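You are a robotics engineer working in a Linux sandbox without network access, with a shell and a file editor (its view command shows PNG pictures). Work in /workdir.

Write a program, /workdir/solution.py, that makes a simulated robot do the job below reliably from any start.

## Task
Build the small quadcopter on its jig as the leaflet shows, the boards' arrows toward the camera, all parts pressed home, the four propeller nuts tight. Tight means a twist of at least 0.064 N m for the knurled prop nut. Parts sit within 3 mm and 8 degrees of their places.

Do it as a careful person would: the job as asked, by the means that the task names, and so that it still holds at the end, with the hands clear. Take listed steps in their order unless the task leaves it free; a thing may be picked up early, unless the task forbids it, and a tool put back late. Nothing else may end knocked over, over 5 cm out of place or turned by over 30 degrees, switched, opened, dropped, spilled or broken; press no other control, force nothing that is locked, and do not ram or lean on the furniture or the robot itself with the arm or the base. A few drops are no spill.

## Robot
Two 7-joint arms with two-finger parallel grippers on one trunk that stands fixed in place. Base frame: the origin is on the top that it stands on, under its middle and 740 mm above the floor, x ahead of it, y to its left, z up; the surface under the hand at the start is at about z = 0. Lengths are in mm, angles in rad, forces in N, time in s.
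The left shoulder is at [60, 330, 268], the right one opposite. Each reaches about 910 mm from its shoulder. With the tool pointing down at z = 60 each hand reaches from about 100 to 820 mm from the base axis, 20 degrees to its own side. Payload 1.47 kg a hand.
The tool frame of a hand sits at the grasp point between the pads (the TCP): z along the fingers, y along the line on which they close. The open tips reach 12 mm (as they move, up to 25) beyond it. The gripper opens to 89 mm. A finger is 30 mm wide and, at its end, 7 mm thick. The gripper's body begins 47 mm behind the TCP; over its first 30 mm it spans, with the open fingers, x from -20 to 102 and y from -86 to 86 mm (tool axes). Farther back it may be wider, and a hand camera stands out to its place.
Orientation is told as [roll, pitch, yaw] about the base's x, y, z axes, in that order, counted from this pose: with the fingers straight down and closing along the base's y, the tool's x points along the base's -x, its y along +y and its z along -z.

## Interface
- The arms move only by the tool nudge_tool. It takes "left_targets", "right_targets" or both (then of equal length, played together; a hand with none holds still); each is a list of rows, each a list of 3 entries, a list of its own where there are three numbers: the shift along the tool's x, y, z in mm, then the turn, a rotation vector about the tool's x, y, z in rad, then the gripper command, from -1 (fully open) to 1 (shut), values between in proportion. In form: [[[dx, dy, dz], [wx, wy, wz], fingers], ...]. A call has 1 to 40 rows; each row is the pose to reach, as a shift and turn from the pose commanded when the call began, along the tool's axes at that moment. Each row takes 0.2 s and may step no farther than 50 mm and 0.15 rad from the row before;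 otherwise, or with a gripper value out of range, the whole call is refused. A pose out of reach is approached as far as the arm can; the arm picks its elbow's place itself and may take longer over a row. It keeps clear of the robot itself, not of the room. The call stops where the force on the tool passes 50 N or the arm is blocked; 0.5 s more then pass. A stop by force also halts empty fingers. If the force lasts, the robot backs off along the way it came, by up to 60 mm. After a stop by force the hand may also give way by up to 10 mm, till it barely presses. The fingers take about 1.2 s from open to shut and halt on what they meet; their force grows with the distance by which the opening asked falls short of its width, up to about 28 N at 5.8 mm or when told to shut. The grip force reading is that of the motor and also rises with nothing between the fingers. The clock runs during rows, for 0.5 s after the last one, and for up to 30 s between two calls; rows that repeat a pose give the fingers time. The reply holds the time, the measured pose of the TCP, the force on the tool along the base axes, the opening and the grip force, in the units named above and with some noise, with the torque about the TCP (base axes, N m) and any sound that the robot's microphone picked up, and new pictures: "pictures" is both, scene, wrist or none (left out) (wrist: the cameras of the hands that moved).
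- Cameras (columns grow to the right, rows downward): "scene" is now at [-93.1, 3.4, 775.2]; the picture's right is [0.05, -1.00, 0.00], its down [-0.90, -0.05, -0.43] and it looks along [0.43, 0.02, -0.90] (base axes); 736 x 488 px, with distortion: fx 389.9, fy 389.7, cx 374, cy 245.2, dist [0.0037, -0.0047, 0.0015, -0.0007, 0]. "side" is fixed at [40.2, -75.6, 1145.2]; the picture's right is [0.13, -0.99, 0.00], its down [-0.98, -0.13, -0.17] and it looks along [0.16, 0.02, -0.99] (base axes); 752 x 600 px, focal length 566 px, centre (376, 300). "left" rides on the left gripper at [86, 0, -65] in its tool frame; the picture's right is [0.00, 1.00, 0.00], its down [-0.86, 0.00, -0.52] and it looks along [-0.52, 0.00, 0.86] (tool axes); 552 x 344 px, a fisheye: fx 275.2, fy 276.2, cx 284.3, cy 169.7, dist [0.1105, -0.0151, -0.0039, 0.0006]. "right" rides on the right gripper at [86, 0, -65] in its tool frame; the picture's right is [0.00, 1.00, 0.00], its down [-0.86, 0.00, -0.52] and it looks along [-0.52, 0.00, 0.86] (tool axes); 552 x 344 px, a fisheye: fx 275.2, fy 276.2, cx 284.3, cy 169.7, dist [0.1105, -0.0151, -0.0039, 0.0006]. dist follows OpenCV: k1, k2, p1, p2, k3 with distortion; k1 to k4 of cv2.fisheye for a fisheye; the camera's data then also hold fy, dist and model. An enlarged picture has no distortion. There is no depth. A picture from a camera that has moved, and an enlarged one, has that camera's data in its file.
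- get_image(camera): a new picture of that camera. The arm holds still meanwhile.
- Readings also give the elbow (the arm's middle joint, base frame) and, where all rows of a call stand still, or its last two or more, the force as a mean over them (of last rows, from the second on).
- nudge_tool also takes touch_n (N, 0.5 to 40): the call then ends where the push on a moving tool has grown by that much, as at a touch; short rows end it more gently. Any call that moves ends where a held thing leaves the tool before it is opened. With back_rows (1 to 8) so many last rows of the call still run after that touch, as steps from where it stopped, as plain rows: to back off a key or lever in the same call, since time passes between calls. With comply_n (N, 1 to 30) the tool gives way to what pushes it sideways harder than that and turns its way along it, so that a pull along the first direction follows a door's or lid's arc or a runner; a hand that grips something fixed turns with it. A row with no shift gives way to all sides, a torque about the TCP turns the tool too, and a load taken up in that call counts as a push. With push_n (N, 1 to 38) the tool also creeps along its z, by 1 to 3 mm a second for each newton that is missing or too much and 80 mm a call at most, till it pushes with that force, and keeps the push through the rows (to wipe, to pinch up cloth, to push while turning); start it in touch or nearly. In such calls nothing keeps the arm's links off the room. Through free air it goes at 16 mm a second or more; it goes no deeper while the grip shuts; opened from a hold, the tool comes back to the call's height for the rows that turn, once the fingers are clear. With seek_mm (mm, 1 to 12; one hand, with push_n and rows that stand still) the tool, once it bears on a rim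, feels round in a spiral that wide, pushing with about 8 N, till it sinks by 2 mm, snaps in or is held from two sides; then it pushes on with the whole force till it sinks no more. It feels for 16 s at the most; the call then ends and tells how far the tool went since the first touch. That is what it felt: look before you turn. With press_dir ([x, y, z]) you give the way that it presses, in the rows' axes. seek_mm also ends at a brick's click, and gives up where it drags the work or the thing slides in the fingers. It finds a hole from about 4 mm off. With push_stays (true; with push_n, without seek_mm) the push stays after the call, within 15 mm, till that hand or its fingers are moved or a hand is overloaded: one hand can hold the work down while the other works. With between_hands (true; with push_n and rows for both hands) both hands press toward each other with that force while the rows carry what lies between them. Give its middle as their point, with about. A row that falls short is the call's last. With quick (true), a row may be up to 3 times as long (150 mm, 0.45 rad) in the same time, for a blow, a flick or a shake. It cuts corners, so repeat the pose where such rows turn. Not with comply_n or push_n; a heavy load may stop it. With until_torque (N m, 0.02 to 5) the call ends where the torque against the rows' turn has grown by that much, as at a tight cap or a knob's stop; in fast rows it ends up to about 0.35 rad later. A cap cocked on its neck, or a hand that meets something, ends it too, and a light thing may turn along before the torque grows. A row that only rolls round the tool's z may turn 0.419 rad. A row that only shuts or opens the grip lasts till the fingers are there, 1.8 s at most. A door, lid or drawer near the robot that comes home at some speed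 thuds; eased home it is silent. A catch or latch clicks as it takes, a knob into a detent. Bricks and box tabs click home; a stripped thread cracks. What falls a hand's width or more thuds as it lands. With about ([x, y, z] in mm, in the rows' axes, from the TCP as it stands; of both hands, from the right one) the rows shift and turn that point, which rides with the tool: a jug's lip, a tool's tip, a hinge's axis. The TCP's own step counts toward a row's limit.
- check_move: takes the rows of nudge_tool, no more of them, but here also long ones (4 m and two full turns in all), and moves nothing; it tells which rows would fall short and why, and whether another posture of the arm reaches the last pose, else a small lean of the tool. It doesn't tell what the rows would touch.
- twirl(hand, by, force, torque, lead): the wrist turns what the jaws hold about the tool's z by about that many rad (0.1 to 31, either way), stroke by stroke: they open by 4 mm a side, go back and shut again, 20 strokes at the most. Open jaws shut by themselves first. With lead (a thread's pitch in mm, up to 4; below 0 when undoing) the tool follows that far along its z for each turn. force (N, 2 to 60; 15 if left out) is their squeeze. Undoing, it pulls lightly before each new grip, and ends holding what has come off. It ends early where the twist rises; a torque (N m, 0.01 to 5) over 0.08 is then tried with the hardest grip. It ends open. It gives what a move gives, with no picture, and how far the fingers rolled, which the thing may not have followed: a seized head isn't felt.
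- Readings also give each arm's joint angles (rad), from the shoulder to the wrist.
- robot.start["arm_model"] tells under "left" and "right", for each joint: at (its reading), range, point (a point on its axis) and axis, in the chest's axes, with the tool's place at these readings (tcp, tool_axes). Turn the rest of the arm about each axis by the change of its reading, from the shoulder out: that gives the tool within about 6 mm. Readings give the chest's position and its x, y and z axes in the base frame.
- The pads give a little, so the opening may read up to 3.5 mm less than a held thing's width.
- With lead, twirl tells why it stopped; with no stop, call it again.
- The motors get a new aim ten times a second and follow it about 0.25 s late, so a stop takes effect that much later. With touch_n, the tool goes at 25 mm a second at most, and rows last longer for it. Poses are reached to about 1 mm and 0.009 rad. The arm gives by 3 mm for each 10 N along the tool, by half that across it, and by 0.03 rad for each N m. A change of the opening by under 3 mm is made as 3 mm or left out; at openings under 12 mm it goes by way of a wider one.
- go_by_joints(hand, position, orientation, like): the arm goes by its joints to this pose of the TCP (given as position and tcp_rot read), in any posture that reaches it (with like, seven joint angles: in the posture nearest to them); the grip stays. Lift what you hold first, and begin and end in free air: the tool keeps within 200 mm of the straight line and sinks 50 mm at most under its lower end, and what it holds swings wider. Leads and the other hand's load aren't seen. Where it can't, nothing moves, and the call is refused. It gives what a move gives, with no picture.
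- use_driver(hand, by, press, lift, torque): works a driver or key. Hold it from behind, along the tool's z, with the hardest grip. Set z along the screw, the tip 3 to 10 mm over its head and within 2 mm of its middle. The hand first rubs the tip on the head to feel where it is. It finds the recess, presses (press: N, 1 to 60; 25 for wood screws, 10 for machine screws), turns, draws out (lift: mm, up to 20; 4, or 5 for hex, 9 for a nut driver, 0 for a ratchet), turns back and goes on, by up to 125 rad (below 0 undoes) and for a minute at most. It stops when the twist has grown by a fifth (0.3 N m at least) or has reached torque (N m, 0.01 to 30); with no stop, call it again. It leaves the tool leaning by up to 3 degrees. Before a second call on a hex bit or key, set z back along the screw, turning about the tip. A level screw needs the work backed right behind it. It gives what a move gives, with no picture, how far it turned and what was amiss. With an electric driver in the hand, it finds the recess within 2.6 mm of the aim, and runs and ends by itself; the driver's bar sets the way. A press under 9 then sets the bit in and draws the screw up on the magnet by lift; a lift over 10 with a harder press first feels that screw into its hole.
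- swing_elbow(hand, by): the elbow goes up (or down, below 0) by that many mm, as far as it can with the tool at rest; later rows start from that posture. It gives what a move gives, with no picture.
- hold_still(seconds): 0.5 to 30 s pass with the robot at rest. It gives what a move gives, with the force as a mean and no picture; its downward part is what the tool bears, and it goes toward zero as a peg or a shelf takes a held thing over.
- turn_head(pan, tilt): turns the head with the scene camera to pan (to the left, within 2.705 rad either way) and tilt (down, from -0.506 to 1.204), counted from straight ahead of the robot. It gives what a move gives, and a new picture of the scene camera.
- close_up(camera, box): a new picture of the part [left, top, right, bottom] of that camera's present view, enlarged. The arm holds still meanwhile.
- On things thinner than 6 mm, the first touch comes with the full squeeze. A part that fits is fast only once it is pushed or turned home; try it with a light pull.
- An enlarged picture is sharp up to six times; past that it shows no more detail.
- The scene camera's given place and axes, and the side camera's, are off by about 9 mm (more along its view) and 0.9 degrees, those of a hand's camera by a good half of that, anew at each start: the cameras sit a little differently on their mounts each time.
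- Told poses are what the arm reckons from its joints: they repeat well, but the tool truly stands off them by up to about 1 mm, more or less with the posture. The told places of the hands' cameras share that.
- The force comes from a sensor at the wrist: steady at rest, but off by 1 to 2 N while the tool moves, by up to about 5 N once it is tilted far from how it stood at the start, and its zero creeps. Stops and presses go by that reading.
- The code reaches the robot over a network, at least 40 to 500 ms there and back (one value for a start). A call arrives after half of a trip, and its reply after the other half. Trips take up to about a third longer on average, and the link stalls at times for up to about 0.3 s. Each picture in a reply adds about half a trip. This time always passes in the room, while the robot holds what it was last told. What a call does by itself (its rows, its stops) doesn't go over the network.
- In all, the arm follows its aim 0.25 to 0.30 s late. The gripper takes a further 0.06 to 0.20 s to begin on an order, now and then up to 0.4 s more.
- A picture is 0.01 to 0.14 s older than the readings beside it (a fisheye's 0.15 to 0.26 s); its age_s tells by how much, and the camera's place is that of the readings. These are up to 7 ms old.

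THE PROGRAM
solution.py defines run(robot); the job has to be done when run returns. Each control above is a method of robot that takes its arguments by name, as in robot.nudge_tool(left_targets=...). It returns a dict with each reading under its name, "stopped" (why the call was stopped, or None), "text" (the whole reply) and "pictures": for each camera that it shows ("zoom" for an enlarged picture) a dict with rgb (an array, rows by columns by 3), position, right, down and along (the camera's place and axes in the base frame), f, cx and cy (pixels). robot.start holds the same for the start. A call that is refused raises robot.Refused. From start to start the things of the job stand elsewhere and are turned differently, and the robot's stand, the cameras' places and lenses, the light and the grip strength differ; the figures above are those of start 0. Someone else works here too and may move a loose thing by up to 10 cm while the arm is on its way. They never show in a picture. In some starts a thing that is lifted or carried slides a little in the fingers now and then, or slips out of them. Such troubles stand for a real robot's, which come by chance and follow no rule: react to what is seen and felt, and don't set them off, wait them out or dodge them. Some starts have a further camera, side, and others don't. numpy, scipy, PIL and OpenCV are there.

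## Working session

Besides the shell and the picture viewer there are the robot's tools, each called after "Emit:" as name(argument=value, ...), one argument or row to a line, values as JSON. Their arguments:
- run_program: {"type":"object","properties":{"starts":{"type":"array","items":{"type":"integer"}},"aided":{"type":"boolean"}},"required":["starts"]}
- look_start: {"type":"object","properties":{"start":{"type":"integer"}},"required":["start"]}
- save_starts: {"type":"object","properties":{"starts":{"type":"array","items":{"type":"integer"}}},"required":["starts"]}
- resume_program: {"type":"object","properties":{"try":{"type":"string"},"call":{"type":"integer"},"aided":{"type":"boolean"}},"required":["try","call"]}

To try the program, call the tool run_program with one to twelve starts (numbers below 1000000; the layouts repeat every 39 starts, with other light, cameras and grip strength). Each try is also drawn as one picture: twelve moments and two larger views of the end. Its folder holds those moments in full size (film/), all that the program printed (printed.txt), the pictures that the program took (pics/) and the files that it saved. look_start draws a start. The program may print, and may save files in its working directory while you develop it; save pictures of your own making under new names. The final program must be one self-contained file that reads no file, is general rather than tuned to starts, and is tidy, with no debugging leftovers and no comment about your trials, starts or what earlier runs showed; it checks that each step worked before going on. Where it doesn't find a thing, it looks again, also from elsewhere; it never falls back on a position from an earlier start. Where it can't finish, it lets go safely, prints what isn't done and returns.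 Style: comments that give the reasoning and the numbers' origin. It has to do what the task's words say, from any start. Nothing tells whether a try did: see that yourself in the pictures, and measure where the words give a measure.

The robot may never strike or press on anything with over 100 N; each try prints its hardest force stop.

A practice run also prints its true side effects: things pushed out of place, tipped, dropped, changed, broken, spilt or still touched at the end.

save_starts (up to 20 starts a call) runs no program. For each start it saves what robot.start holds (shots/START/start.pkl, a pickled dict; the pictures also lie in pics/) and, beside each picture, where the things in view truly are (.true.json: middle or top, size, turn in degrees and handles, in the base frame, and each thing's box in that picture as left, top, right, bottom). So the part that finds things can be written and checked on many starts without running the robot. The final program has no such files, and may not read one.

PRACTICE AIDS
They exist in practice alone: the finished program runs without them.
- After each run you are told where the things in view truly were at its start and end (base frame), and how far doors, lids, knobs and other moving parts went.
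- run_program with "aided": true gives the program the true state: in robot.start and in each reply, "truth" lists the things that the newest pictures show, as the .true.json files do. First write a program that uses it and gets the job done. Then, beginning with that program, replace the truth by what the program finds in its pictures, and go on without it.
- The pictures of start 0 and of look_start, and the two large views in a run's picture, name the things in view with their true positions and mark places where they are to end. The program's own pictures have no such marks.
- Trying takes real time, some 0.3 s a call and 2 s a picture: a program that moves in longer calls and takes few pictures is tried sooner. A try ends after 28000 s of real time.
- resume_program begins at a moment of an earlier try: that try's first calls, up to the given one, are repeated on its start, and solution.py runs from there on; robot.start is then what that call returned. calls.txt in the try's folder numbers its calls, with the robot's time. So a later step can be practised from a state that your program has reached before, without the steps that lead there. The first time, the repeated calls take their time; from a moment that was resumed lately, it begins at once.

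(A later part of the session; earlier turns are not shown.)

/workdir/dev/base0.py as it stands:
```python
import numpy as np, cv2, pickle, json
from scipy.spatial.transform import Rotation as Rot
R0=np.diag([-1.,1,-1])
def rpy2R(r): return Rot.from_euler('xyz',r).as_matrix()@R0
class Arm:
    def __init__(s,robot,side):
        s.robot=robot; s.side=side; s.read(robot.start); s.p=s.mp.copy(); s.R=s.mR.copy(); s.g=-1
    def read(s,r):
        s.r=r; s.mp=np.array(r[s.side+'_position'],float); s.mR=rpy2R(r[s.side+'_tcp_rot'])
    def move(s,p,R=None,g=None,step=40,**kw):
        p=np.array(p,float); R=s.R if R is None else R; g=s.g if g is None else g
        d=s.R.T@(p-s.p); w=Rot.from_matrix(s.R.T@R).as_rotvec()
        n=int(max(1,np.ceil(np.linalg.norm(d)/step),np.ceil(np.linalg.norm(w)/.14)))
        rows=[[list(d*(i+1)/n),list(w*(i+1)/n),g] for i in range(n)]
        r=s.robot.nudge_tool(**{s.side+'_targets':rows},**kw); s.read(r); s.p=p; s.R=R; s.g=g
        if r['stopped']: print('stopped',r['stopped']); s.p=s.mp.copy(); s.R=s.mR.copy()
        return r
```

Emit:
run_program(
  starts=[0],
  aided=true,
)

```text
start 0: the program ran to its end; ended at 8 s after 10 calls; force stops 0; side effects: none; picture: runs/003_start0/film.png
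truly, at the start (base frame, mm): speed control board middle [58.0, -86.0, 5.0], turned -132.0 degrees; flight control board middle [64.0, -219.0, 5.0], turned 56.0 degrees; video board middle [180.0, -185.0, 5.0], turned 27.0 degrees; orange propeller middle [368.0, -204.0, 20.0], turned 7.0 degrees; teal propeller middle [381.0, -303.0, 20.0], turned 7.0 degrees; orange propeller middle [387.0, -353.0, 20.0], turned 7.0 degrees; teal propeller middle [374.0, -254.0, 20.0], turned 7.0 degrees; camera middle [274.0, 144.0, 11.0], turned 113.0 degrees; receiver middle [205.0, -15.0, 6.0], turned -14.0 degrees; battery deck middle [573.0, 241.0, 7.0], turned 2.0 degrees; small battery middle [391.0, -121.0, 12.0], turned 172.0 degrees; antenna middle [417.0, -432.0, 12.0], turned -65.0 degrees; propeller guard middle [174.0, 170.0, 15.0], turned -81.0 degrees; knurled prop nut middle [197.0, 43.0, 7.0], turned -115.0 degrees; propeller guard middle [288.0, 374.0, 15.0], turned 131.0 degrees; knurled prop nut middle [273.0, -215.0, 7.0], turned -170.0 degrees
truly, at the end (base frame, mm): speed control board middle [58.0, -86.0, 5.0], turned -132.0 degrees; flight control board middle [64.0, -219.0, 5.0], turned 56.0 degrees; video board middle [180.0, -185.0, 5.0], turned 27.0 degrees; orange propeller middle [368.0, -204.0, 20.0], turned 7.0 degrees; teal propeller middle [381.0, -303.0, 20.0], turned 7.0 degrees; orange propeller middle [387.0, -353.0, 20.0], turned 7.0 degrees; teal propeller middle [374.0, -254.0, 20.0], turned 7.0 degrees; camera middle [274.0, 144.0, 11.0], turned 113.0 degrees; receiver middle [205.0, -15.0, 6.0], turned -14.0 degrees; battery deck middle [573.0, 241.0, 7.0], turned 2.0 degrees; small battery middle [391.0, -121.0, 12.0],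 turned 172.0 degrees; antenna middle [417.0, -432.0, 12.0], turned -65.0 degrees; propeller guard middle [174.0, 170.0, 15.0], turned -81.0 degrees; knurled prop nut middle [197.0, 43.0, 7.0], turned -115.0 degrees; propeller guard middle [288.0, 374.0, 15.0], turned 131.0 degrees; knurled prop nut middle [273.0, -215.0, 7.0], turned -170.0 degrees
]
right_wrist_torque: [0.03, 0.04, 0.0]
right_grip_width: 88.9
right_gripper_force: 0.0
right_joint angles: [1.016, -1.084, -0.682, 2.278, -0.609, 1.791, -2.641]
right_elbow: [-38.0, -550.9, 440.9]
right joints allow a turn about the tool's z of: [6.283, -1.222]
chest position: [0.0, -0.0, 268.0]
chest axes: [[1.0, 0.0, 0.0], [0.0, 1.0, 0.0], [0.0, 0.0, 1.0]]
head pan, tilt: [0.052, 1.122]
taken
2.69 times; it has an f, cx and cy of its own
{'position': array([-93.1,   3.5, 775.2]), 'right': array([ 0.052 , -0.9986,  0.    ]), 'down': array([-0.9001, -0.0469, -0.4331]), 'along': array([ 0.4326,  0.0225, -0.9013]), 'f': 1049.3, 'cx': 270.5, 'cy': 662.1, 'age_s': 0.086, 'rgb': (486, 736, 3)}
6.05 times; it has an f, cx and cy of its own
{'position': array([-93.1,   3.5, 775.2]), 'right': array([ 0.052 , -0.9986,  0.    ]), 'down': array([-0.9001, -0.0469, -0.4331]), 'along': array([ 0.4326,  0.0225, -0.9013]), 'f': 2360.1, 'cx': 422.1, 'cy': 1366.5, 'age_s': 0.092, 'rgb': (486, 736, 3)}
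5.38 times; it has an f, cx and cy of its own
{'position': array([-93.1,   3.5, 775.2]), 'right': array([ 0.052 , -0.9986,  0.    ]), 'down': array([-0.9001, -0.0469, -0.4331]), 'along': array([ 0.4326,  0.0225, -0.9013]), 'f': 2095.8, 'cx': -41.6, 'cy': 1214.4, 'age_s': 0.113, 'rgb': (486, 736, 3)}
6.07 times; it has an f, cx and cy of its own
{'position': array([-93.1,   3.5, 775.2]), 'right': array([ 0.052 , -0.9986,  0.    ]), 'down': array([-0.9001, -0.0469, -0.4331]), 'along': array([ 0.4326,  0.0225, -0.9013]), 'f': 2364.9, 'cx': 452.7, 'cy': 1003.9, 'age_s': 0.11, 'rgb': (486, 736, 3)}
5.70 times; it has an f, cx and cy of its own
{'position': array([-93.1,   3.5, 775.2]), 'right': array([ 0.052 , -0.9986,  0.    ]), 'down': array([-0.9001, -0.0469, -0.4331]), 'along': array([ 0.4326,  0.0225, -0.9013]), 'f': 2224.3, 'cx': -37.9, 'cy': 887.3, 'age_s': 0.083, 'rgb': (486, 736, 3)}
5.12 times; it has an f, cx and cy of its own
{'position': array([-93.1,   3.5, 775.2]), 'right': array([ 0.052 , -0.9986,  0.    ]), 'down': array([-0.9001, -0.0469, -0.4331]), 'along': array([ 0.4326,  0.0225, -0.9013]), 'f': 1994.8, 'cx': 336.9, 'cy': 385.1, 'age_s': 0.09, 'rgb': (486, 736, 3)}
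5.25 times; it has an f, cx and cy of its own
{'position': array([-93.1,   3.5, 775.2]), 'right': array([ 0.052 , -0.9986,  0.    ]), 'down': array([-0.9001, -0.0469, -0.4331]), 'along': array([ 0.4326,  0.0225, -0.9013]), 'f': 2047.0, 'cx': -399.2, 'cy': 415.7, 'age_s': 0.11, 'rgb': (486, 736, 3)}
```

```bash
cd /workdir; ls -R runs/003_start0; head -c 7000 runs/003_start0/printed.txt; cat runs/003_start0/calls.txt
```

```text
runs/003_start0:
calls.txt
film
film.png
pics
printed.txt
solution.py

runs/003_start0/film:
00_0s.png
01_0s.png
02_6s.png
03_6s.png
04_6s.png
05_6s.png
06_6s.png
07_6s.png
08_6s.png
09_6s.png
10_8s.png
11_8s.png

runs/003_start0/pics:
000_left.json
000_left.png
000_right.json
000_right.png
000_scene.json
000_scene.png
000_side.json
000_side.png
004_scene.json
004_scene.png
005_zoom.json
005_zoom.png
006_zoom.json
006_zoom.png
007_zoom.json
007_zoom.png
008_zoom.json
008_zoom.png
009_zoom.json
009_zoom.png
010_zoom.json
010_zoom.png
011_zoom.json
011_zoom.png
dict_keys(['stopped', 'text', 'time_s', 'left_position', 'left_tcp_rot', 'left_ft_force', 'left_wrist_torque', 'left_grip_width', 'left_gripper_force', 'left_joint angles', 'left_elbow', 'right_position', 'right_tcp_rot', 'right_ft_force', 'right_wrist_torque', 'right_grip_width', 'right_gripper_force', 'right_joint angles', 'right_elbow', 'chest position', 'chest axes', 'head pan, tilt', 'truth', 'pictures', 'arm_model'])
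[{'name': 'speed control board', 'centre': [58.0, -86.0, 5.0], 'size': [38.0, 38.0, 9.0], 'yaw': -132.0, 'tilt': 0, 'foot_top_z': [0.0, 9.0]}, {'name': 'flight control board', 'centre': [64.0, -219.0, 5.0], 'size': [38.0, 38.0, 9.0], 'yaw': 56.0, 'tilt': 0, 'foot_top_z': [0.0, 9.0]}, {'name': 'video board', 'centre': [180.0, -185.0, 5.0], 'size': [38.0, 38.0, 9.0], 'yaw': 27.0, 'tilt': 0, 'foot_top_z': [0.0, 9.0]}, {'name': 'orange propeller', 'centre': [368.0, -204.0, 20.0], 'size': [76.0, 15.0, 9.0], 'yaw': 7.0, 'tilt': 0, 'foot_top_z': [15.0, 24.0]}, {'name': 'teal propeller', 'centre': [381.0, -303.0, 20.0], 'size': [76.0, 15.0, 9.0], 'yaw': 7.0, 'tilt': 0, 'foot_top_z': [15.0, 24.0]}, {'name': 'orange propeller', 'centre': [387.0, -353.0, 20.0], 'size': [76.0, 15.0, 9.0], 'yaw': 7.0, 'tilt': 0, 'foot_top_z': [15.0, 24.0]}, {'name': 'teal propeller', 'centre': [374.0, -254.0, 20.0], 'size': [76.0, 15.0, 9.0], 'yaw': 7.0, 'tilt': 0, 'foot_top_z': [15.0, 24.0]}, {'name': 'camera', 'centre': [274.0, 144.0, 11.0], 'size': [19.0, 28.0, 21.0], 'yaw': 113.0, 'tilt': 0, 'foot_top_z': [0.0, 21.0]}, {'name': 'receiver', 'centre': [205.0, -15.0, 6.0], 'size': [18.0, 12.0, 18.0], 'yaw': -14.0, 'tilt': 90, 'foot_top_z': [0.0, 12.0]}, {'name': 'battery deck', 'centre': [573.0, 241.0, 7.0], 'size': [36.0, 98.0, 14.0], 'yaw': 2.0, 'tilt': 0, 'foot_top_z': [0.0, 14.0]}, {'name': 'small battery', 'centre': [391.0, -121.0, 12.0], 'size': [30.0, 60.0, 23.0], 'yaw': 172.0, 'tilt': 0, 'foot_top_z': [0.0, 23.0]}, {'name': 'antenna', 'centre': [417.0, -432.0, 12.0], 'size': [17.0, 17.0, 66.0], 'yaw': -65.0, 'tilt': 74, 'foot_top_z': [-9.0, 33.0]}, {'name': 'propeller guard', 'centre': [174.0, 170.0, 15.0], 'size': [88.0, 85.0, 30.0], 'yaw': -81.0, 'tilt': 0, 'foot_top_z': [0.0, 30.0]}, {'name':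 'knurled prop nut', 'centre': [197.0, 43.0, 7.0], 'size': [17.0, 16.0, 14.0], 'yaw': -115.0, 'tilt': 0, 'foot_top_z': [0.0, 14.0]}, {'name': 'propeller guard', 'centre': [288.0, 374.0, 15.0], 'size': [88.0, 85.0, 30.0], 'yaw': 131.0, 'tilt': 0, 'foot_top_z': [0.0, 30.0]}, {'name': 'knurled prop nut', 'centre': [273.0, -215.0, 7.0], 'size': [17.0, 16.0, 14.0], 'yaw': -170.0, 'tilt': 0, 'foot_top_z': [0.0, 14.0]}]
time_s: 2.9
left_position: [300.8, 349.7, 329.9]
left_tcp_rot: [0.0, 0.0, 0.002]
left_ft_force: [0.4, -0.2, 0.0]
left_wrist_torque: [0.03, 0.04, 0.0]
left_grip_width: 88.9
left_gripper_force: 0.0
left_joint angles: [0.789, -0.997, -0.483, 2.384, -0.405, 1.688, -2.679]
left_elbow: [-78.1, 503.9, 466.0]
right_position: [414.0, -207.2, 310.6]
right_tcp_rot: [0.0, 0.0, 0.0]
right_ft_force: [0.1, 0.1, 0.0]
right_wrist_torque: [-0.01, 0.01, 0.0]
right_grip_width: 88.9
right_gripper_force: 0.0
right_joint angles: [1.393, -0.579, -0.817, 2.138, -0.415, 1.436, -2.417]
right_elbow: [75.0, -465.1, 532.9]
left joints allow a turn about the tool's z of: [1.571, -6.283]
chest position: [0.0, -0.0, 268.0]
chest axes: [[1.0, 0.0, 0.0], [0.0, 1.0, 0.0], [0.0, 0.0, 1.0]]
head pan, tilt: [0.052, 1.122]
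time_s: 5.7
left_position: [301.1, 349.7, 329.9]
left_tcp_rot: [0.0, 0.0, 0.002]
left_ft_force: [0.0, 0.0, 0.0]
left_wrist_torque: [0.0, 0.0, 0.01]
left_grip_width: 88.9
left_gripper_force: 0.0
left_joint angles: [0.791, -0.997, -0.485, 2.382, -0.405, 1.686, -2.679]
left_elbow: [-78.1, 503.9, 466.0]
right_position: [330.5, -400.2, 330.8]
right_tcp_rot: [0.0, 0.0, 0.0]
right_ft_force: [0.3, -0.1, -0.2]
right_wrist_torque: [0.03, 0.04, 0.0]
right_grip_width: 88.9
right_gripper_force: 0.0
right_joint angles: [1.016, -1.084, -0.682, 2.278, -0.609, 1.791, -2.641]
right_elbow: [-38.0, -550.9, 440.9]
right joints allow a turn about the tool's z of: [6.283, -1.222]
chest position: [0.0, -0.0, 268.0]
chest axes: [[1.0, 0.0, 0.0], [0.0, 1.0, 0.0], [0.0, 0.0, 1.0]]
head pan, tilt: [0.052, 1.122]
taken
2.69 times; it has an f, cx and cy of its own
{'position': array([-93.1,   3.5, 775.2]), 'right': array([ 0.052 , -0.9986,  0.    ]), 'down': array([-0.9001, -0.0469, -0.4331]), 'along': array([ 0.4326,  0.0225, -0.9013]), 'f': 1049.3, 'cx': 270.5, 'cy': 662.1, 'age_s': 0.086, 'rgb': (486, 736, 3)}
6.05 times; it has an f, cx and cy of its own
{'position': array([-93.1,   3.5, 775.2]), 'right': array([ 0.052 , -0.9986,  0.    ]), 'down': array([-0.9001, -0.0469, -0.4331]), 'along': array([ 0.4326,  0.0225, -0.9013]), 'f': 2360.1, 'cx': 422.1, 'cy': 1366.5, 'age_s': 0.092, 'rgb': (486, 736, 3)}
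5.38 times; it has an f, cx and cy of its own
{'position': array([-93.1,   3.5, 775.2]), 'right': array([ 0.052 , -0.9986,  0.    ]), 'down': array([-0.9001, -0.0469, -0.4331]), 'along': array([ 0.4326,  0.0225, -0.9013]), 'f': 2095.8, 'cx': -41.6, 'cy': 1214.4, 'age_s': 0.113, 'rgb': (486, 736, 3)}
6.07 times; it has an f, cx and cy of its own
{'position': array([-93.1,   3.5, 775.2]), 'right': array([ 0.052 , -0.9986,  0.    ]), 'down': array([-0.9001, -0.0469, -0.4331]), 'along': array([ 0.4326,  0.0225, -0.9013]), 'f': 2364.9, 'cx': 452.7, 'cy': 1003.9, 'age_s': 0.11, 'rgb': (486, 736, 3)}
5.70 times; it has an f, cx and cy of its own
{'position': array([-93.1,   3.5, 775.2]), 'right': array([ 0.052 , -0.9986,  0.    ]), 'down': array([-0.9001, -0.0469, -0.4331]), 'along': array([ 0.4326,  0.0225, -0.9013]), 'f': 2224.3, 'cx': -37.9, 'cy': 887.3, 'age_s': 0.083, 'rgb': (486, 736, 3)}
5.12 times; it has an f, cx and cy of its own
{'position': array([-93.1,   3.5, 775.2]), 'right': array([ 0.052 , -0.9986,  0.    ]), 'down': array([-0.9001, -0.0469, -0.4331]), 'along': array([ 0.4326,  0.0225, -0.9013]), 'f': 1994.8, 'cx': 336.9, 'cy': 385.1, 'age_s': 0.09, 'rgb': (486, 736, 3)}
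5.25 times; it has an f, cx and cy of its own
{'position': array([-93.1,   3.5, 775.2]), 'right': array([ 0.052 , -0.9986,  0.    ]), 'down': array([-0.9001, -0.0469, -0.4331]), 'along': array([ 0.4326,  0.0225, -0.9013]), 'f': 2047.0, 'cx': -399.2, 'cy': 415.7, 'age_s': 0.11, 'rgb': (486, 736, 3)}
1 2.9 s nudge_tool
2 5.7 s nudge_tool
3 5.9 s get_image
4 6.2 s close_up
5 6.5 s close_up
6 6.9 s close_up
7 7.2 s close_up
8 7.5 s close_up
9 7.9 s close_up
10 8.2 s close_up
```

View /workdir/runs/003_start0/film.png

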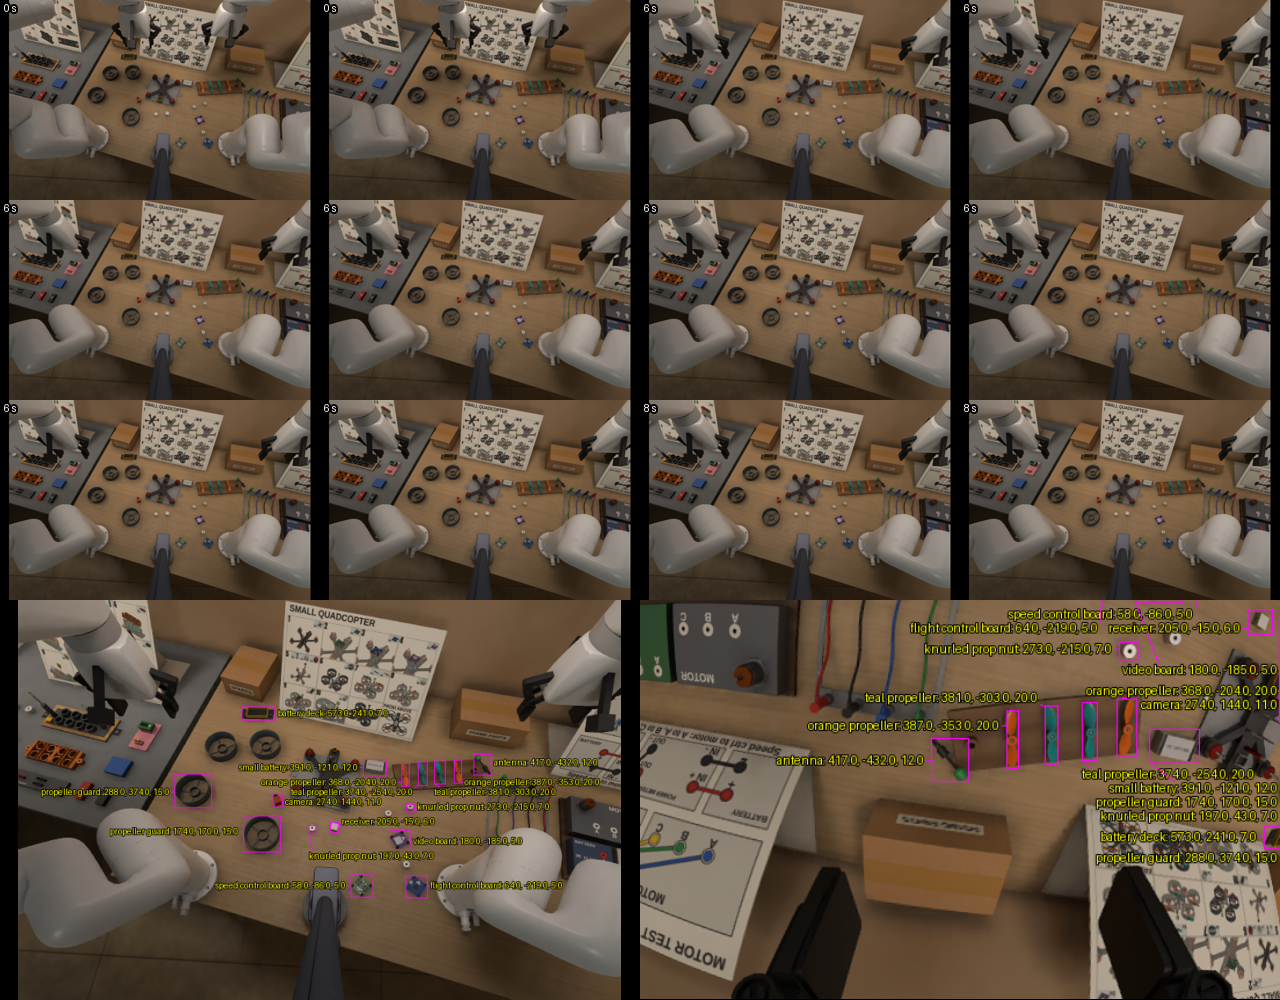

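```bash
cd /workdir; cat > mont.py <<'E'
import sys,cv2,numpy as np
out,cols=sys.argv[1],int(sys.argv[2])
ims=[cv2.imread(f) for f in sys.argv[3:]]
h=max(i.shape[0] for i in ims); w=max(i.shape[1] for i in ims)
o=[]
for f,i in zip(sys.argv[3:],ims):
    c=np.zeros((h,w,3),np.uint8); c[:i.shape[0],:i.shape[1]]=i; cv2.putText(c,f.split('/')[-1][:-4],(4,14),0,.45,(0,255,255),1); o.append(c)
while len(o)%cols: o.append(o[0]*0)
cv2.imwrite(out,np.vstack([np.hstack(o[i:i+cols]) for i in range(0,len(o),cols)]))
E
P=runs/003_start0/pics; python3 mont.py v/a.png 2 $P/006_zoom.png $P/007_zoom.png $P/008_zoom.png $P/009_zoom.png $P/010_zoom.png $P/011_zoom.png
```

```text
(no output)
```

View /workdir/v/a.png

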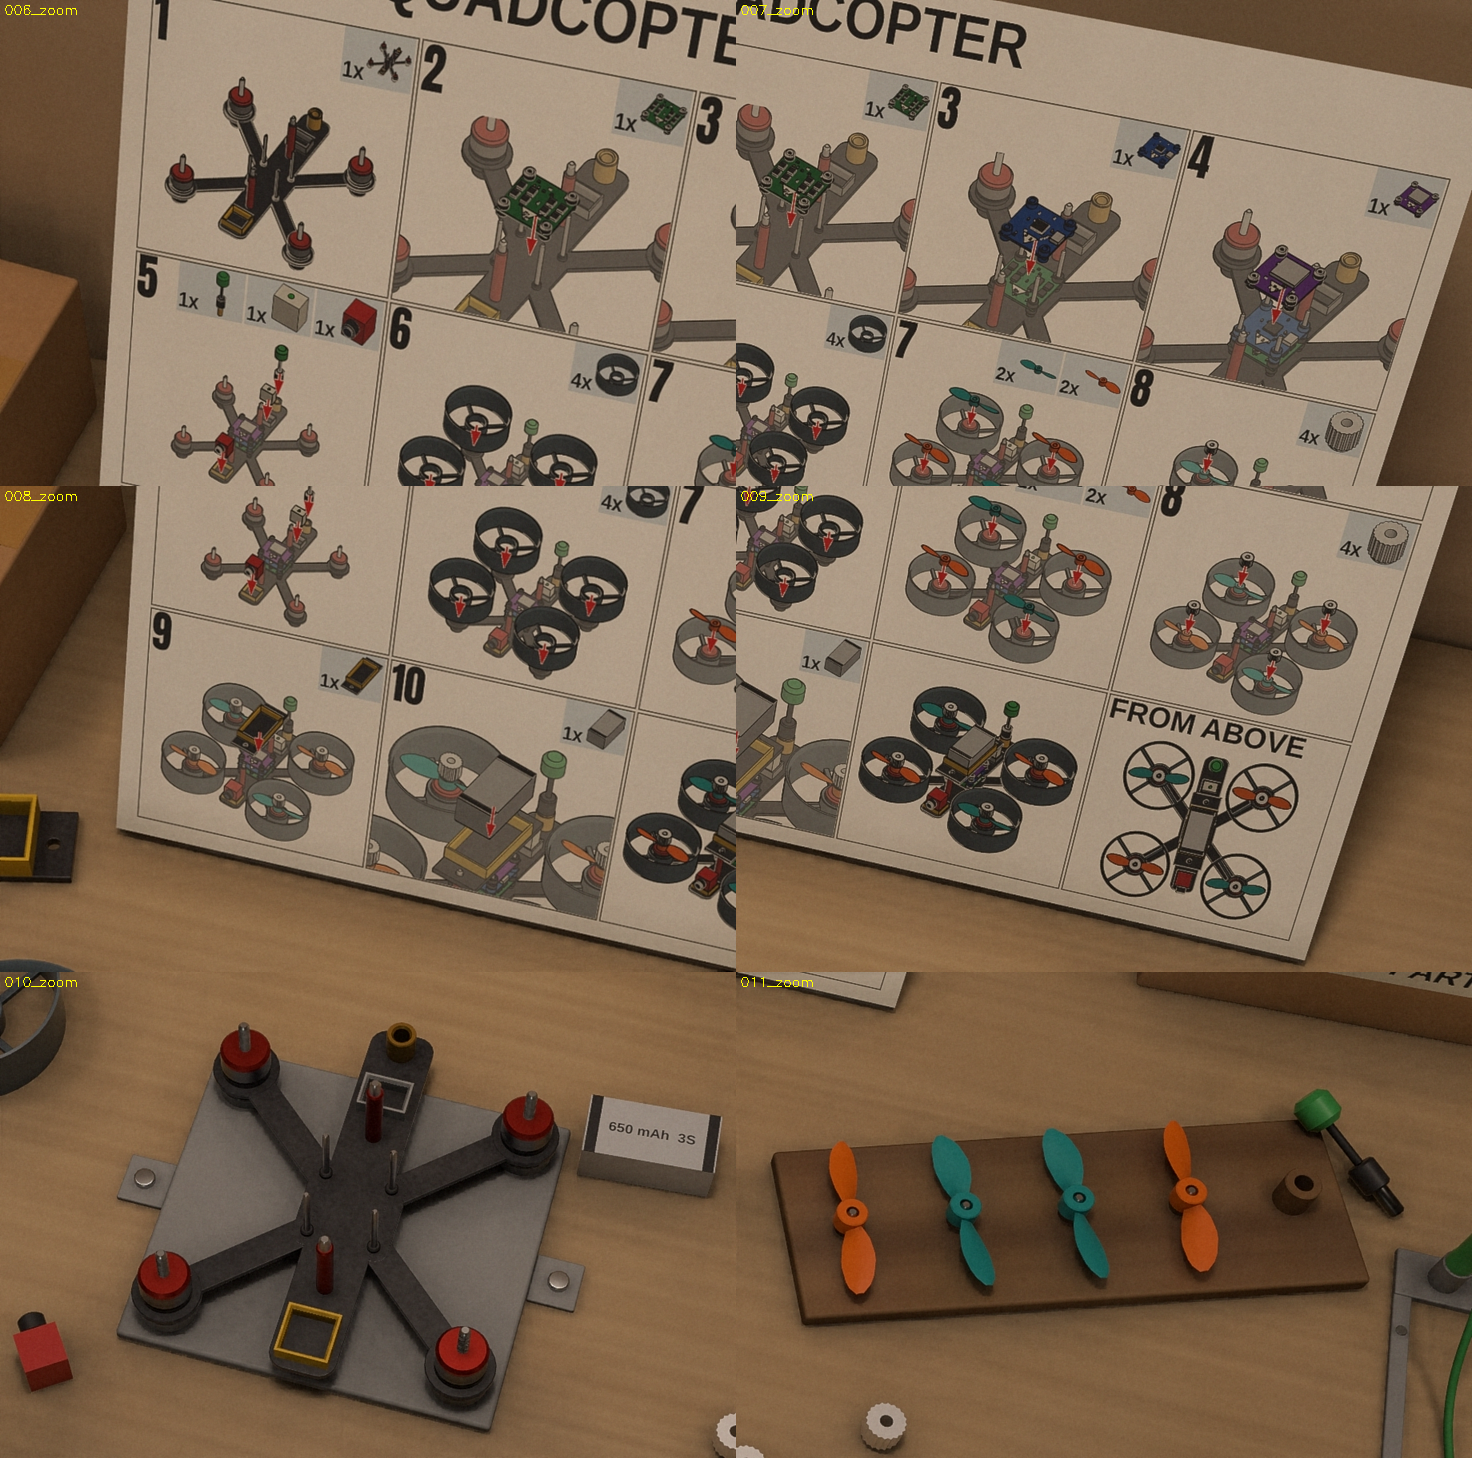

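```bash
cd /workdir; cat > truth.py <<'E'
import json,glob
def truth(s):
    th={}
    for f in sorted(glob.glob(f'/workdir/shots/{s}/pics/*.true.json')):
        for t in json.load(open(f))['things']:
            th[(t['name'],tuple(t['centre']))]=t
    return list(th.values())
E
python3 - <<'E'
from truth import truth
import collections,numpy as np
D=collections.defaultdict(list)
for s in range(39):
    for t in truth(s): D[t['name']].append((s,t))
for n,l in D.items():
    print(n,len(l),set(tuple(t['size']) for s,t in l),collections.Counter((t['tilt'],t['centre'][2]) for s,t in l))
for n in ['antenna','camera','receiver','small battery','battery deck']:
    print(n,[(s,int(t['centre'][0]),int(t['centre'][1]),int(t['yaw']),t['tilt']) for s,t in D[n]])
import matplotlib; matplotlib.use('Agg'); import matplotlib.pyplot as plt
plt.figure(figsize=(12,9))
for n,l in D.items():
    p=np.array([t['centre'] for s,t in l]); plt.plot(-p[:,1],p[:,0],'os^v*'[hash(n)%5],label=n)
plt.plot([-330,0,330],[60,0,60],'k+',ms=30); plt.legend(); plt.axis('equal'); plt.grid(); plt.savefig('v/a.png')
E
```

```text
speed control board 39 {(38.0, 38.0, 9.0)} Counter({(0, 5.0): 39})
flight control board 39 {(38.0, 38.0, 9.0)} Counter({(0, 5.0): 39})
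video board 39 {(38.0, 38.0, 9.0)} Counter({(0, 5.0): 39})
orange propeller 78 {(76.0, 15.0, 9.0)} Counter({(0, 20.0): 78})
teal propeller 78 {(76.0, 15.0, 9.0)} Counter({(0, 20.0): 78})
camera 39 {(19.0, 28.0, 21.0)} Counter({(0, 11.0): 39})
receiver 39 {(18.0, 12.0, 18.0)} Counter({(90, 6.0): 39})
battery deck 39 {(36.0, 98.0, 14.0)} Counter({(0, 7.0): 39})
small battery 39 {(30.0, 60.0, 23.0)} Counter({(0, 12.0): 39})
antenna 39 {(17.0, 17.0, 66.0)} Counter({(86, 7.0): 33, (98, 13.0): 2, (74, 12.0): 1, (99, 13.0): 1, (100, 14.0): 1, (77, 10.0): 1})
propeller guard 78 {(88.0, 85.0, 30.0)} Counter({(0, 15.0): 78})
knurled prop nut 78 {(17.0, 16.0, 14.0)} Counter({(0, 7.0): 78})
antenna [(0, 417, -432, -65, 74), (1, 241, -132, 76, 86), (2, 151, -259, -15, 86), (3, 250, -161, -35, 86), (4, 295, -159, -169, 86), (5, 333, -107, 124, 98), (6, 317, -27, -117, 86), (7, 340, -25, 100, 86), (8, 119, -64, -36, 86), (9, 332, 103, -169, 86), (10, 153, -74, -142, 86), (11, 262, -137, 29, 86), (12, 198, -187, -33, 86), (13, 280, -6, -62, 86), (14, 509, -22, 29, 86), (15, 305, 15, -75, 86), (16, 404, -154, -23, 99), (17, 198, -13, 84, 86), (18, 421, -395, 35, 100), (19, 212, -216, -75, 86), (20, 278, -3, 173, 86), (21, 180, -98, 86, 86), (22, 316, -248, 124, 77), (23, 418, -119, 123, 86), (24, 505, -7, 36, 86), (25, 392, 24, -136, 86), (26, 202, -108, -179, 86), (27, 146, 32, -123, 98), (28, 158, -240, 174, 86), (29, 302, -308, 42, 86), (30, 193, -334, 61, 86), (31, 264, 22, 151, 86), (32, 153, -115, -112, 86), (33, 449, -337, -40, 86), (34, 286, -72, -171, 86), (35, 117, 24, 126, 86), (36, 260, -46, 30, 86), (37, 284, 78, -39, 86), (38, 533, -76, 13, 86)]
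camera [(0, 274, 144, 113, 0), (1, 100, 65, 39, 0), (2, 241, -286, 78, 0), (3, 156, -196, -75, 0), (4, 213, -64, 78, 0), (5, 258, 283, -121, 0), (6, 247, 84, 131, 0), (7, 206, 88, 103, 0), (8, 265, 322, -36, 0), (9, 59, 116, -8, 0), (10, 165, 94, -169, 0), (11, 307, 126, -25, 0), (12, 277, -195, -105, 0), (13, 204, 253, 113, 0), (14, 111, 71, -90, 0), (15, 261, 13, 73, 0), (16, 258, -25, -2, 0), (17, 175, 51, 13, 0), (18, 215, -367, -7, 0), (19, 146, -250, -11, 0), (20, 266, 248, 159, 0), (21, 244, -157, -64, 0), (22, 190, 157, 126, 0), (23, 135, -33, 58, 0), (24, 240, 184, -169, 0), (25, 209, -57, -55, 0), (26, 525, -209, 44, 0), (27, 307, 85, -23, 0), (28, 211, -336, -43, 0), (29, 326, -21, 91, 0), (30, 156, -219, -180, 0), (31, 265, -37, -100, 0), (32, 276, 103, -141, 0), (33, 188, 222, -2, 0), (34, 227, 330, -175, 0), (35, 328, 64, -41, 0), (36, 302, 106, -27, 0), (37, 280, -128, 9, 0), (38, 237, 216, -26, 0)]
receiver [(0, 205, -15, -14, 90), (1, 129, 107, -178, 90), (2, 176, 68, 50, 90), (3, 165, -120, 12, 90), (4, 168, -69, 136, 90), (5, 231, 26, 137, 90), (6, 235, 250, 144, 90), (7, 245, 176, -47, 90), (8, 81, -107, -55, 90), (9, 218, 22, -53, 90), (10, 172, 36, -33, 90), (11, 269, -42, -104, 90), (12, 121, -188, 28, 90), (13, 144, 61, -97, 90), (14, 191, 52, -25, 90), (15, 455, 132, 87, 90), (16, 180, 253, 95, 90), (17, 201, 234, -81, 90), (18, 290, -370, -60, 90), (19, 415, -435, -167, 90), (20, 466, 132, 146, 90), (21, 274, -216, -103, 90), (22, 222, -97, 159, 90), (23, 227, -125, 59, 90), (24, 236, 231, 170, 90), (25, 276, -117, 131, 90), (26, 203, -35, -173, 90), (27, 217, 175, 7, 90), (28, 184, -146, -119, 90), (29, 215, -111, -178, 90), (30, 259, -63, 156, 90), (31, 213, -68, 85, 90), (32, 258, 43, -3, 90), (33, 251, -23, 164, 90), (34, 383, -157, 149, 90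), (35, 433, -174, -18, 90), (36, 70, 9, 172, 90), (37, 327, -11, -49, 90), (38, 310, -142, -157, 90)]
small battery [(0, 391, -121, 172, 0), (1, 528, 172, 167, 0), (2, 475, -65, -177, 0), (3, 478, -74, 172, 0), (4, 479, -44, -173, 0), (5, 293, 84, 171, 0), (6, 528, 172, 167, 0), (7, 531, 246, -174, 0), (8, 528, 172, 167, 0), (9, 416, 113, 178, 0), (10, 415, 129, 145, 0), (11, 224, 253, -7, 0), (12, 428, -128, 167, 0), (13, 528, 172, 167, 0), (14, 528, 172, 167, 0), (15, 528, 172, 167, 0), (16, 528, 172, 167, 0), (17, 501, 117, -175, 0), (18, 478, -78, 167, 0), (19, 204, -145, -180, 0), (20, 528, 194, 172, 0), (21, 478, -28, 167, 0), (22, 214, -151, -95, 0), (23, 478, -78, 167, 0), (24, 525, 243, -180, 0), (25, 528, 172, 167, 0), (26, 172, -222, 34, 0), (27, 388, 450, -89, 0), (28, 461, -120, -180, 0), (29, 478, 22, 167, 0), (30, 274, 201, -84, 0), (31, 528, 172, 167, 0), (32, 531, 239, 178, 0), (33, 478, 22, 167, 0), (34, 528, 172, 167, 0), (35, 528, 195, 174, 0), (36, 528, 172, 167, 0), (37, 528, 172, 167, 0), (38, 530, 232, 172, 0)]
battery deck [(0, 573, 241, 2, 0), (1, 597, 502, -7, 0), (2, 457, 199, -11, 0), (3, 551, 223, -13, 0), (4, 555, 233, -14, 0), (5, 618, 499, 3, 0), (6, 626, 492, 10, 0), (7, 601, 473, -13, 0), (8, 629, 491, 2, 0), (9, 632, 509, -3, 0), (10, 576, 471, 1, 0), (11, 607, 461, -13, 0), (12, 505, 184, -16, 0), (13, 618, 508, -6, 0), (14, 597, 482, -13, 0), (15, 601, 473, -13, 0), (16, 628, 484, -7, 0), (17, 610, 504, -7, 0), (18, 549, 229, 91, 0), (19, 554, 271, -1, 0), (20, 611, 512, 14, 0), (21, 568, 293, -1, 0), (22, 551, 273, -13, 0), (23, 557, 271, -6, 0), (24, 578, 475, -2, 0), (25, 601, 501, -21, 0), (26, 554, 329, -11, 0), (27, 599, 478, 6, 0), (28, 561, 249, 6, 0), (29, 553, 332, -21, 0), (30, 558, 314, -18, 0), (31, 625, 481, 166, 0), (32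, 592, 503, -138, 0), (33, 470, 331, -77, 0), (34, 602, 515, -4, 0), (35, 626, 511, 2, 0), (36, 527, 492, 95, 0), (37, 605, 507, 7, 0), (38, 601, 473, -13, 0)]Traceback (most recent call last):
  File "<stdin>", line 10, in <module>
ModuleNotFoundError: No module named 'matplotlib'
```

```bash
cd /workdir
cat dev/base0.py > solution.py; cat >> solution.py <<'E'
CAM=np.array([86.,0,-65])
def Rz(a): return Rot.from_euler('z',a).as_matrix()
def proj(pic,P):
    d=np.asarray(P,float)-pic['position']; c=np.array([d@pic['right'],d@pic['down'],d@pic['along']])
    r=np.hypot(c[0],c[1]); th=np.arctan2(r,c[2]); k=pic['dist']
    td=th*(1+k[0]*th**2+k[1]*th**4+k[2]*th**6+k[3]*th**8)
    return np.array([pic['cx']+pic['f']*td*c[0]/r,pic['cy']+pic['fy']*td*c[1]/r])
def look(A,P,yaw,tilt,dist,half):
    # tilt: pitch of the tool; the optical axis passes through P
    R=Rz(yaw)@rpy2R([0,tilt,0])
    al=R@np.array([-.517,0,.856]); c=np.array(P)-al*dist
    p=c-R@CAM
    A.move([A.p[0],A.p[1],max(A.p[2],150)])
    A.move([p[0],p[1],max(p[2],150)],R); A.move(p,R)
    h=half/dist*275
    r=A.robot.close_up(camera=A.side,box=[284-h*1.6,170-h,284+h*1.6,170+h])
    z=r['pictures']['zoom']; print(P,yaw,tilt,np.round(A.mp-p,1),{k:(v.shape if k=='rgb' else v) for k,v in z.items()})
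def run(robot):
    L=Arm(robot,'left'); Rr=Arm(robot,'right')
    r=L.move([300,450,330])
    look(Rr,[180,-185,5],0.9,0,150,30)
    look(Rr,[180,-185,5],0.9,0.54,150,30)
    look(Rr,[64,-219,5],1.8,0,150,30)
    look(Rr,[58,-86,5],1.8,0,150,30)
    look(Rr,[205,-15,5],0.8,0,150,25)
    look(Rr,[273,-215,5],0.8,0,150,25)
    look(Rr,[417,-432,12],0,0,150,40)
    look(Rr,[381,-303,20],0,0,150,45)
    Rr.move([330,-400,330],R0)
    look(L,[274,144,10],-.8,0,150,25)
    look(L,[288,374,15],0,0,180,55)
    look(L,[288,374,15],0,0.54,180,55)
    look(L,[573,241,7],0,0,180,45)
E
```

```text
(no output)
```

Emit:
run_program(
  starts=[0],
)

```text
start 0: the program ran to its end; ended at 63 s after 50 calls; force stops 0; side effects: none; picture: runs/004_start0/film.png
truly, at the start (base frame, mm): speed control board middle [58.0, -86.0, 5.0], turned -132.0 degrees; flight control board middle [64.0, -219.0, 5.0], turned 56.0 degrees; video board middle [180.0, -185.0, 5.0], turned 27.0 degrees; orange propeller middle [368.0, -204.0, 20.0], turned 7.0 degrees; teal propeller middle [381.0, -303.0, 20.0], turned 7.0 degrees; orange propeller middle [387.0, -353.0, 20.0], turned 7.0 degrees; teal propeller middle [374.0, -254.0, 20.0], turned 7.0 degrees; camera middle [274.0, 144.0, 11.0], turned 113.0 degrees; receiver middle [205.0, -15.0, 6.0], turned -14.0 degrees; battery deck middle [573.0, 241.0, 7.0], turned 2.0 degrees; small battery middle [391.0, -121.0, 12.0], turned 172.0 degrees; antenna middle [417.0, -432.0, 12.0], turned -65.0 degrees; propeller guard middle [174.0, 170.0, 15.0], turned -81.0 degrees; knurled prop nut middle [197.0, 43.0, 7.0], turned -115.0 degrees; propeller guard middle [288.0, 374.0, 15.0], turned 131.0 degrees; knurled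 prop nut middle [273.0, -215.0, 7.0], turned -170.0 degrees
truly, at the end (base frame, mm): speed control board middle [58.0, -86.0, 5.0], turned -132.0 degrees; flight control board middle [64.0, -219.0, 5.0], turned 56.0 degrees; video board middle [180.0, -185.0, 5.0], turned 27.0 degrees; orange propeller middle [368.0, -204.0, 20.0], turned 7.0 degrees; teal propeller middle [381.0, -303.0, 20.0], turned 7.0 degrees; orange propeller middle [387.0, -353.0, 20.0], turned 7.0 degrees; teal propeller middle [374.0, -254.0, 20.0], turned 7.0 degrees; camera middle [274.0, 144.0, 11.0], turned 113.0 degrees; receiver middle [205.0, -15.0, 6.0], turned -14.0 degrees; battery deck middle [573.0, 241.0, 7.0], turned 2.0 degrees; small battery middle [391.0, -121.0, 12.0], turned 172.0 degrees; antenna middle [417.0, -432.0, 12.0], turned -65.0 degrees; propeller guard middle [174.0, 170.0, 15.0], turned -81.0 degrees; knurled prop nut middle [197.0, 43.0, 7.0], turned -115.0 degrees; propeller guard middle [288.0, 374.0, 15.0], turned 131.0 degrees; knurled prop nut middle [273.0, -215.0, 7.0], turned -170.0 degrees
373, 0.2932]), 'along': array([-0.0033,  0.2991, -0.9542]), 'f': 835.4, 'cx': 276.7, 'cy': 274.9, 'age_s': 0.194, 'rgb': (552, 552, 3)}
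[205, -15, 5] 0.8 0 [122.8 -66.8 -22.3] {'position': array([261.9, -92. , 125.1]), 'right': array([-0.3978,  0.9019, -0.1684]), 'down': array([0.8334, 0.432 , 0.3447]), 'along': array([ 0.3836, -0.0033, -0.9235]), 'f': 1013.6, 'cx': 276.9, 'cy': 274.6, 'age_s': 0.211, 'rgb': (552, 552, 3)}
[273, -215, 5] 0.8 0 [ 42.2 -72.   27.6] {'position': array([ 248.9, -296.9,  174.6]), 'right': array([-0.3978,  0.9019, -0.1682]), 'down': array([0.8334, 0.4319, 0.3447]), 'along': array([ 0.3835, -0.003 , -0.9235]), 'f': 1013.6, 'cx': 276.9, 'cy': 274.6, 'age_s': 0.195, 'rgb': (552, 552, 3)}
[417, -432, 12] 0 0 [ -52.8 -103.4   81.8] {'position': array([ 300.3, -486.1,  220.9]), 'right': array([ 0.3752,  0.892 , -0.252 ]), 'down': array([ 0.8424, -0.2147,  0.4943]), 'along': array([ 0.3869, -0.3978, -0.8319]), 'f': 610.1, 'cx': 276.5, 'cy': 275.1, 'age_s': 0.206, 'rgb': (552, 552, 3)}
[381, -303, 20] 0 0 [  -0.2 -100.7   50.2] {'position': array([ 316.5, -354.8,  197.3]), 'right': array([ 0.3762,  0.8935, -0.2451]), 'down': array([ 0.8404, -0.2178,  0.4963]), 'along': array([ 0.3901, -0.3927, -0.8328]), 'f': 533.0, 'cx': 276.5, 'cy': 275.1, 'age_s': 0.196, 'rgb': (552, 552, 3)}
[274, 144, 10] -0.8 0 [-0.2  0.2  0.4] {'position': array([219.3, 199.5, 138.7]), 'right': array([ 7.168e-01,  6.973e-01, -5.000e-04]), 'down': array([ 0.5973, -0.6137,  0.5162]), 'along': array([ 0.3597, -0.3703, -0.8565]), 'f': 1013.6, 'cx': 276.9, 'cy': 274.6, 'age_s': 0.211, 'rgb': (552, 552, 3)}
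[288, 374, 15] 0 0 [ 0.6 -0.6 -0.1] {'position': array([194.7, 373.7, 168.6]), 'right': array([ 1.7e-03,  1.0e+00, -8.0e-04]), 'down': array([ 0.8561, -0.001 ,  0.5167]), 'along': array([ 0.5167, -0.0015, -0.8561]), 'f': 521.8, 'cx': 276.5, 'cy': 275.1, 'age_s': 0.215, 'rgb': (552, 552, 3)}
[288, 374, 15] 0 0.54 [ 0.5 -0.3 -0.2] {'position': array([287.2, 373.8, 195.1]), 'right': array([-2.e-04,  1.e+00, -3.e-04]), 'down': array([1.e+00, 2.e-04, 5.e-04]), 'along': array([ 5.e-04, -3.e-04, -1.e+00]), 'f': 521.8, 'cx': 276.5, 'cy': 275.1, 'age_s': 0.224, 'rgb': (552, 552, 3)}
[573, 241, 7] 0 0 [ 0.2 -0.4  0.1] {'position': array([479.5, 240.4, 161.1]), 'right': array([ 5.0e-04,  1.0e+00, -1.3e-03]), 'down': array([8.573e-01, 2.000e-04, 5.148e-01]), 'along': array([ 0.5148, -0.0014, -0.8573]), 'f': 655.4, 'cx': 276.5, 'cy': 275.0, 'age_s': 0.221, 'rgb': (552, 552, 3)}
```

```bash
cd /workdir; cut -c1-90 runs/004_start0/printed.txt; P=runs/004_start0/pics; python3 mont.py v/a.png 3 $(ls $P/*zoom.png | sed -n '1,2p;9,12p')
```

```text
[180, -185, 5] 0.9 0 [-0.7 -1.   0.4] {'position': array([ 130.8, -246. ,  133.8]), 'right
[180, -185, 5] 0.9 0.54 [-0.5 -0.9  0.5] {'position': array([ 179.5, -185.3,  155.5]), 'ri
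[64, -219, 5] 1.8 0 [59.4 12.8 28.9] {'position': array([ 114.4, -264.9,  181.4]), 'right'
[58, -86, 5] 1.8 0 [110.    0.5  -4. ] {'position': array([ 159. , -144.1,  148.4]), 'righ
[205, -15, 5] 0.8 0 [122.8 -66.8 -22.3] {'position': array([261.9, -92. , 125.1]), 'right'
[273, -215, 5] 0.8 0 [ 42.2 -72.   27.6] {'position': array([ 248.9, -296.9,  174.6]), 'ri
[417, -432, 12] 0 0 [ -52.8 -103.4   81.8] {'position': array([ 300.3, -486.1,  220.9]), '
[381, -303, 20] 0 0 [  -0.2 -100.7   50.2] {'position': array([ 316.5, -354.8,  197.3]), '
[274, 144, 10] -0.8 0 [-0.2  0.2  0.4] {'position': array([219.3, 199.5, 138.7]), 'right':
[288, 374, 15] 0 0 [ 0.6 -0.6 -0.1] {'position': array([194.7, 373.7, 168.6]), 'right': ar
[288, 374, 15] 0 0.54 [ 0.5 -0.3 -0.2] {'position': array([287.2, 373.8, 195.1]), 'right':
[573, 241, 7] 0 0 [ 0.2 -0.4  0.1] {'position': array([479.5, 240.4, 161.1]), 'right': arr
```

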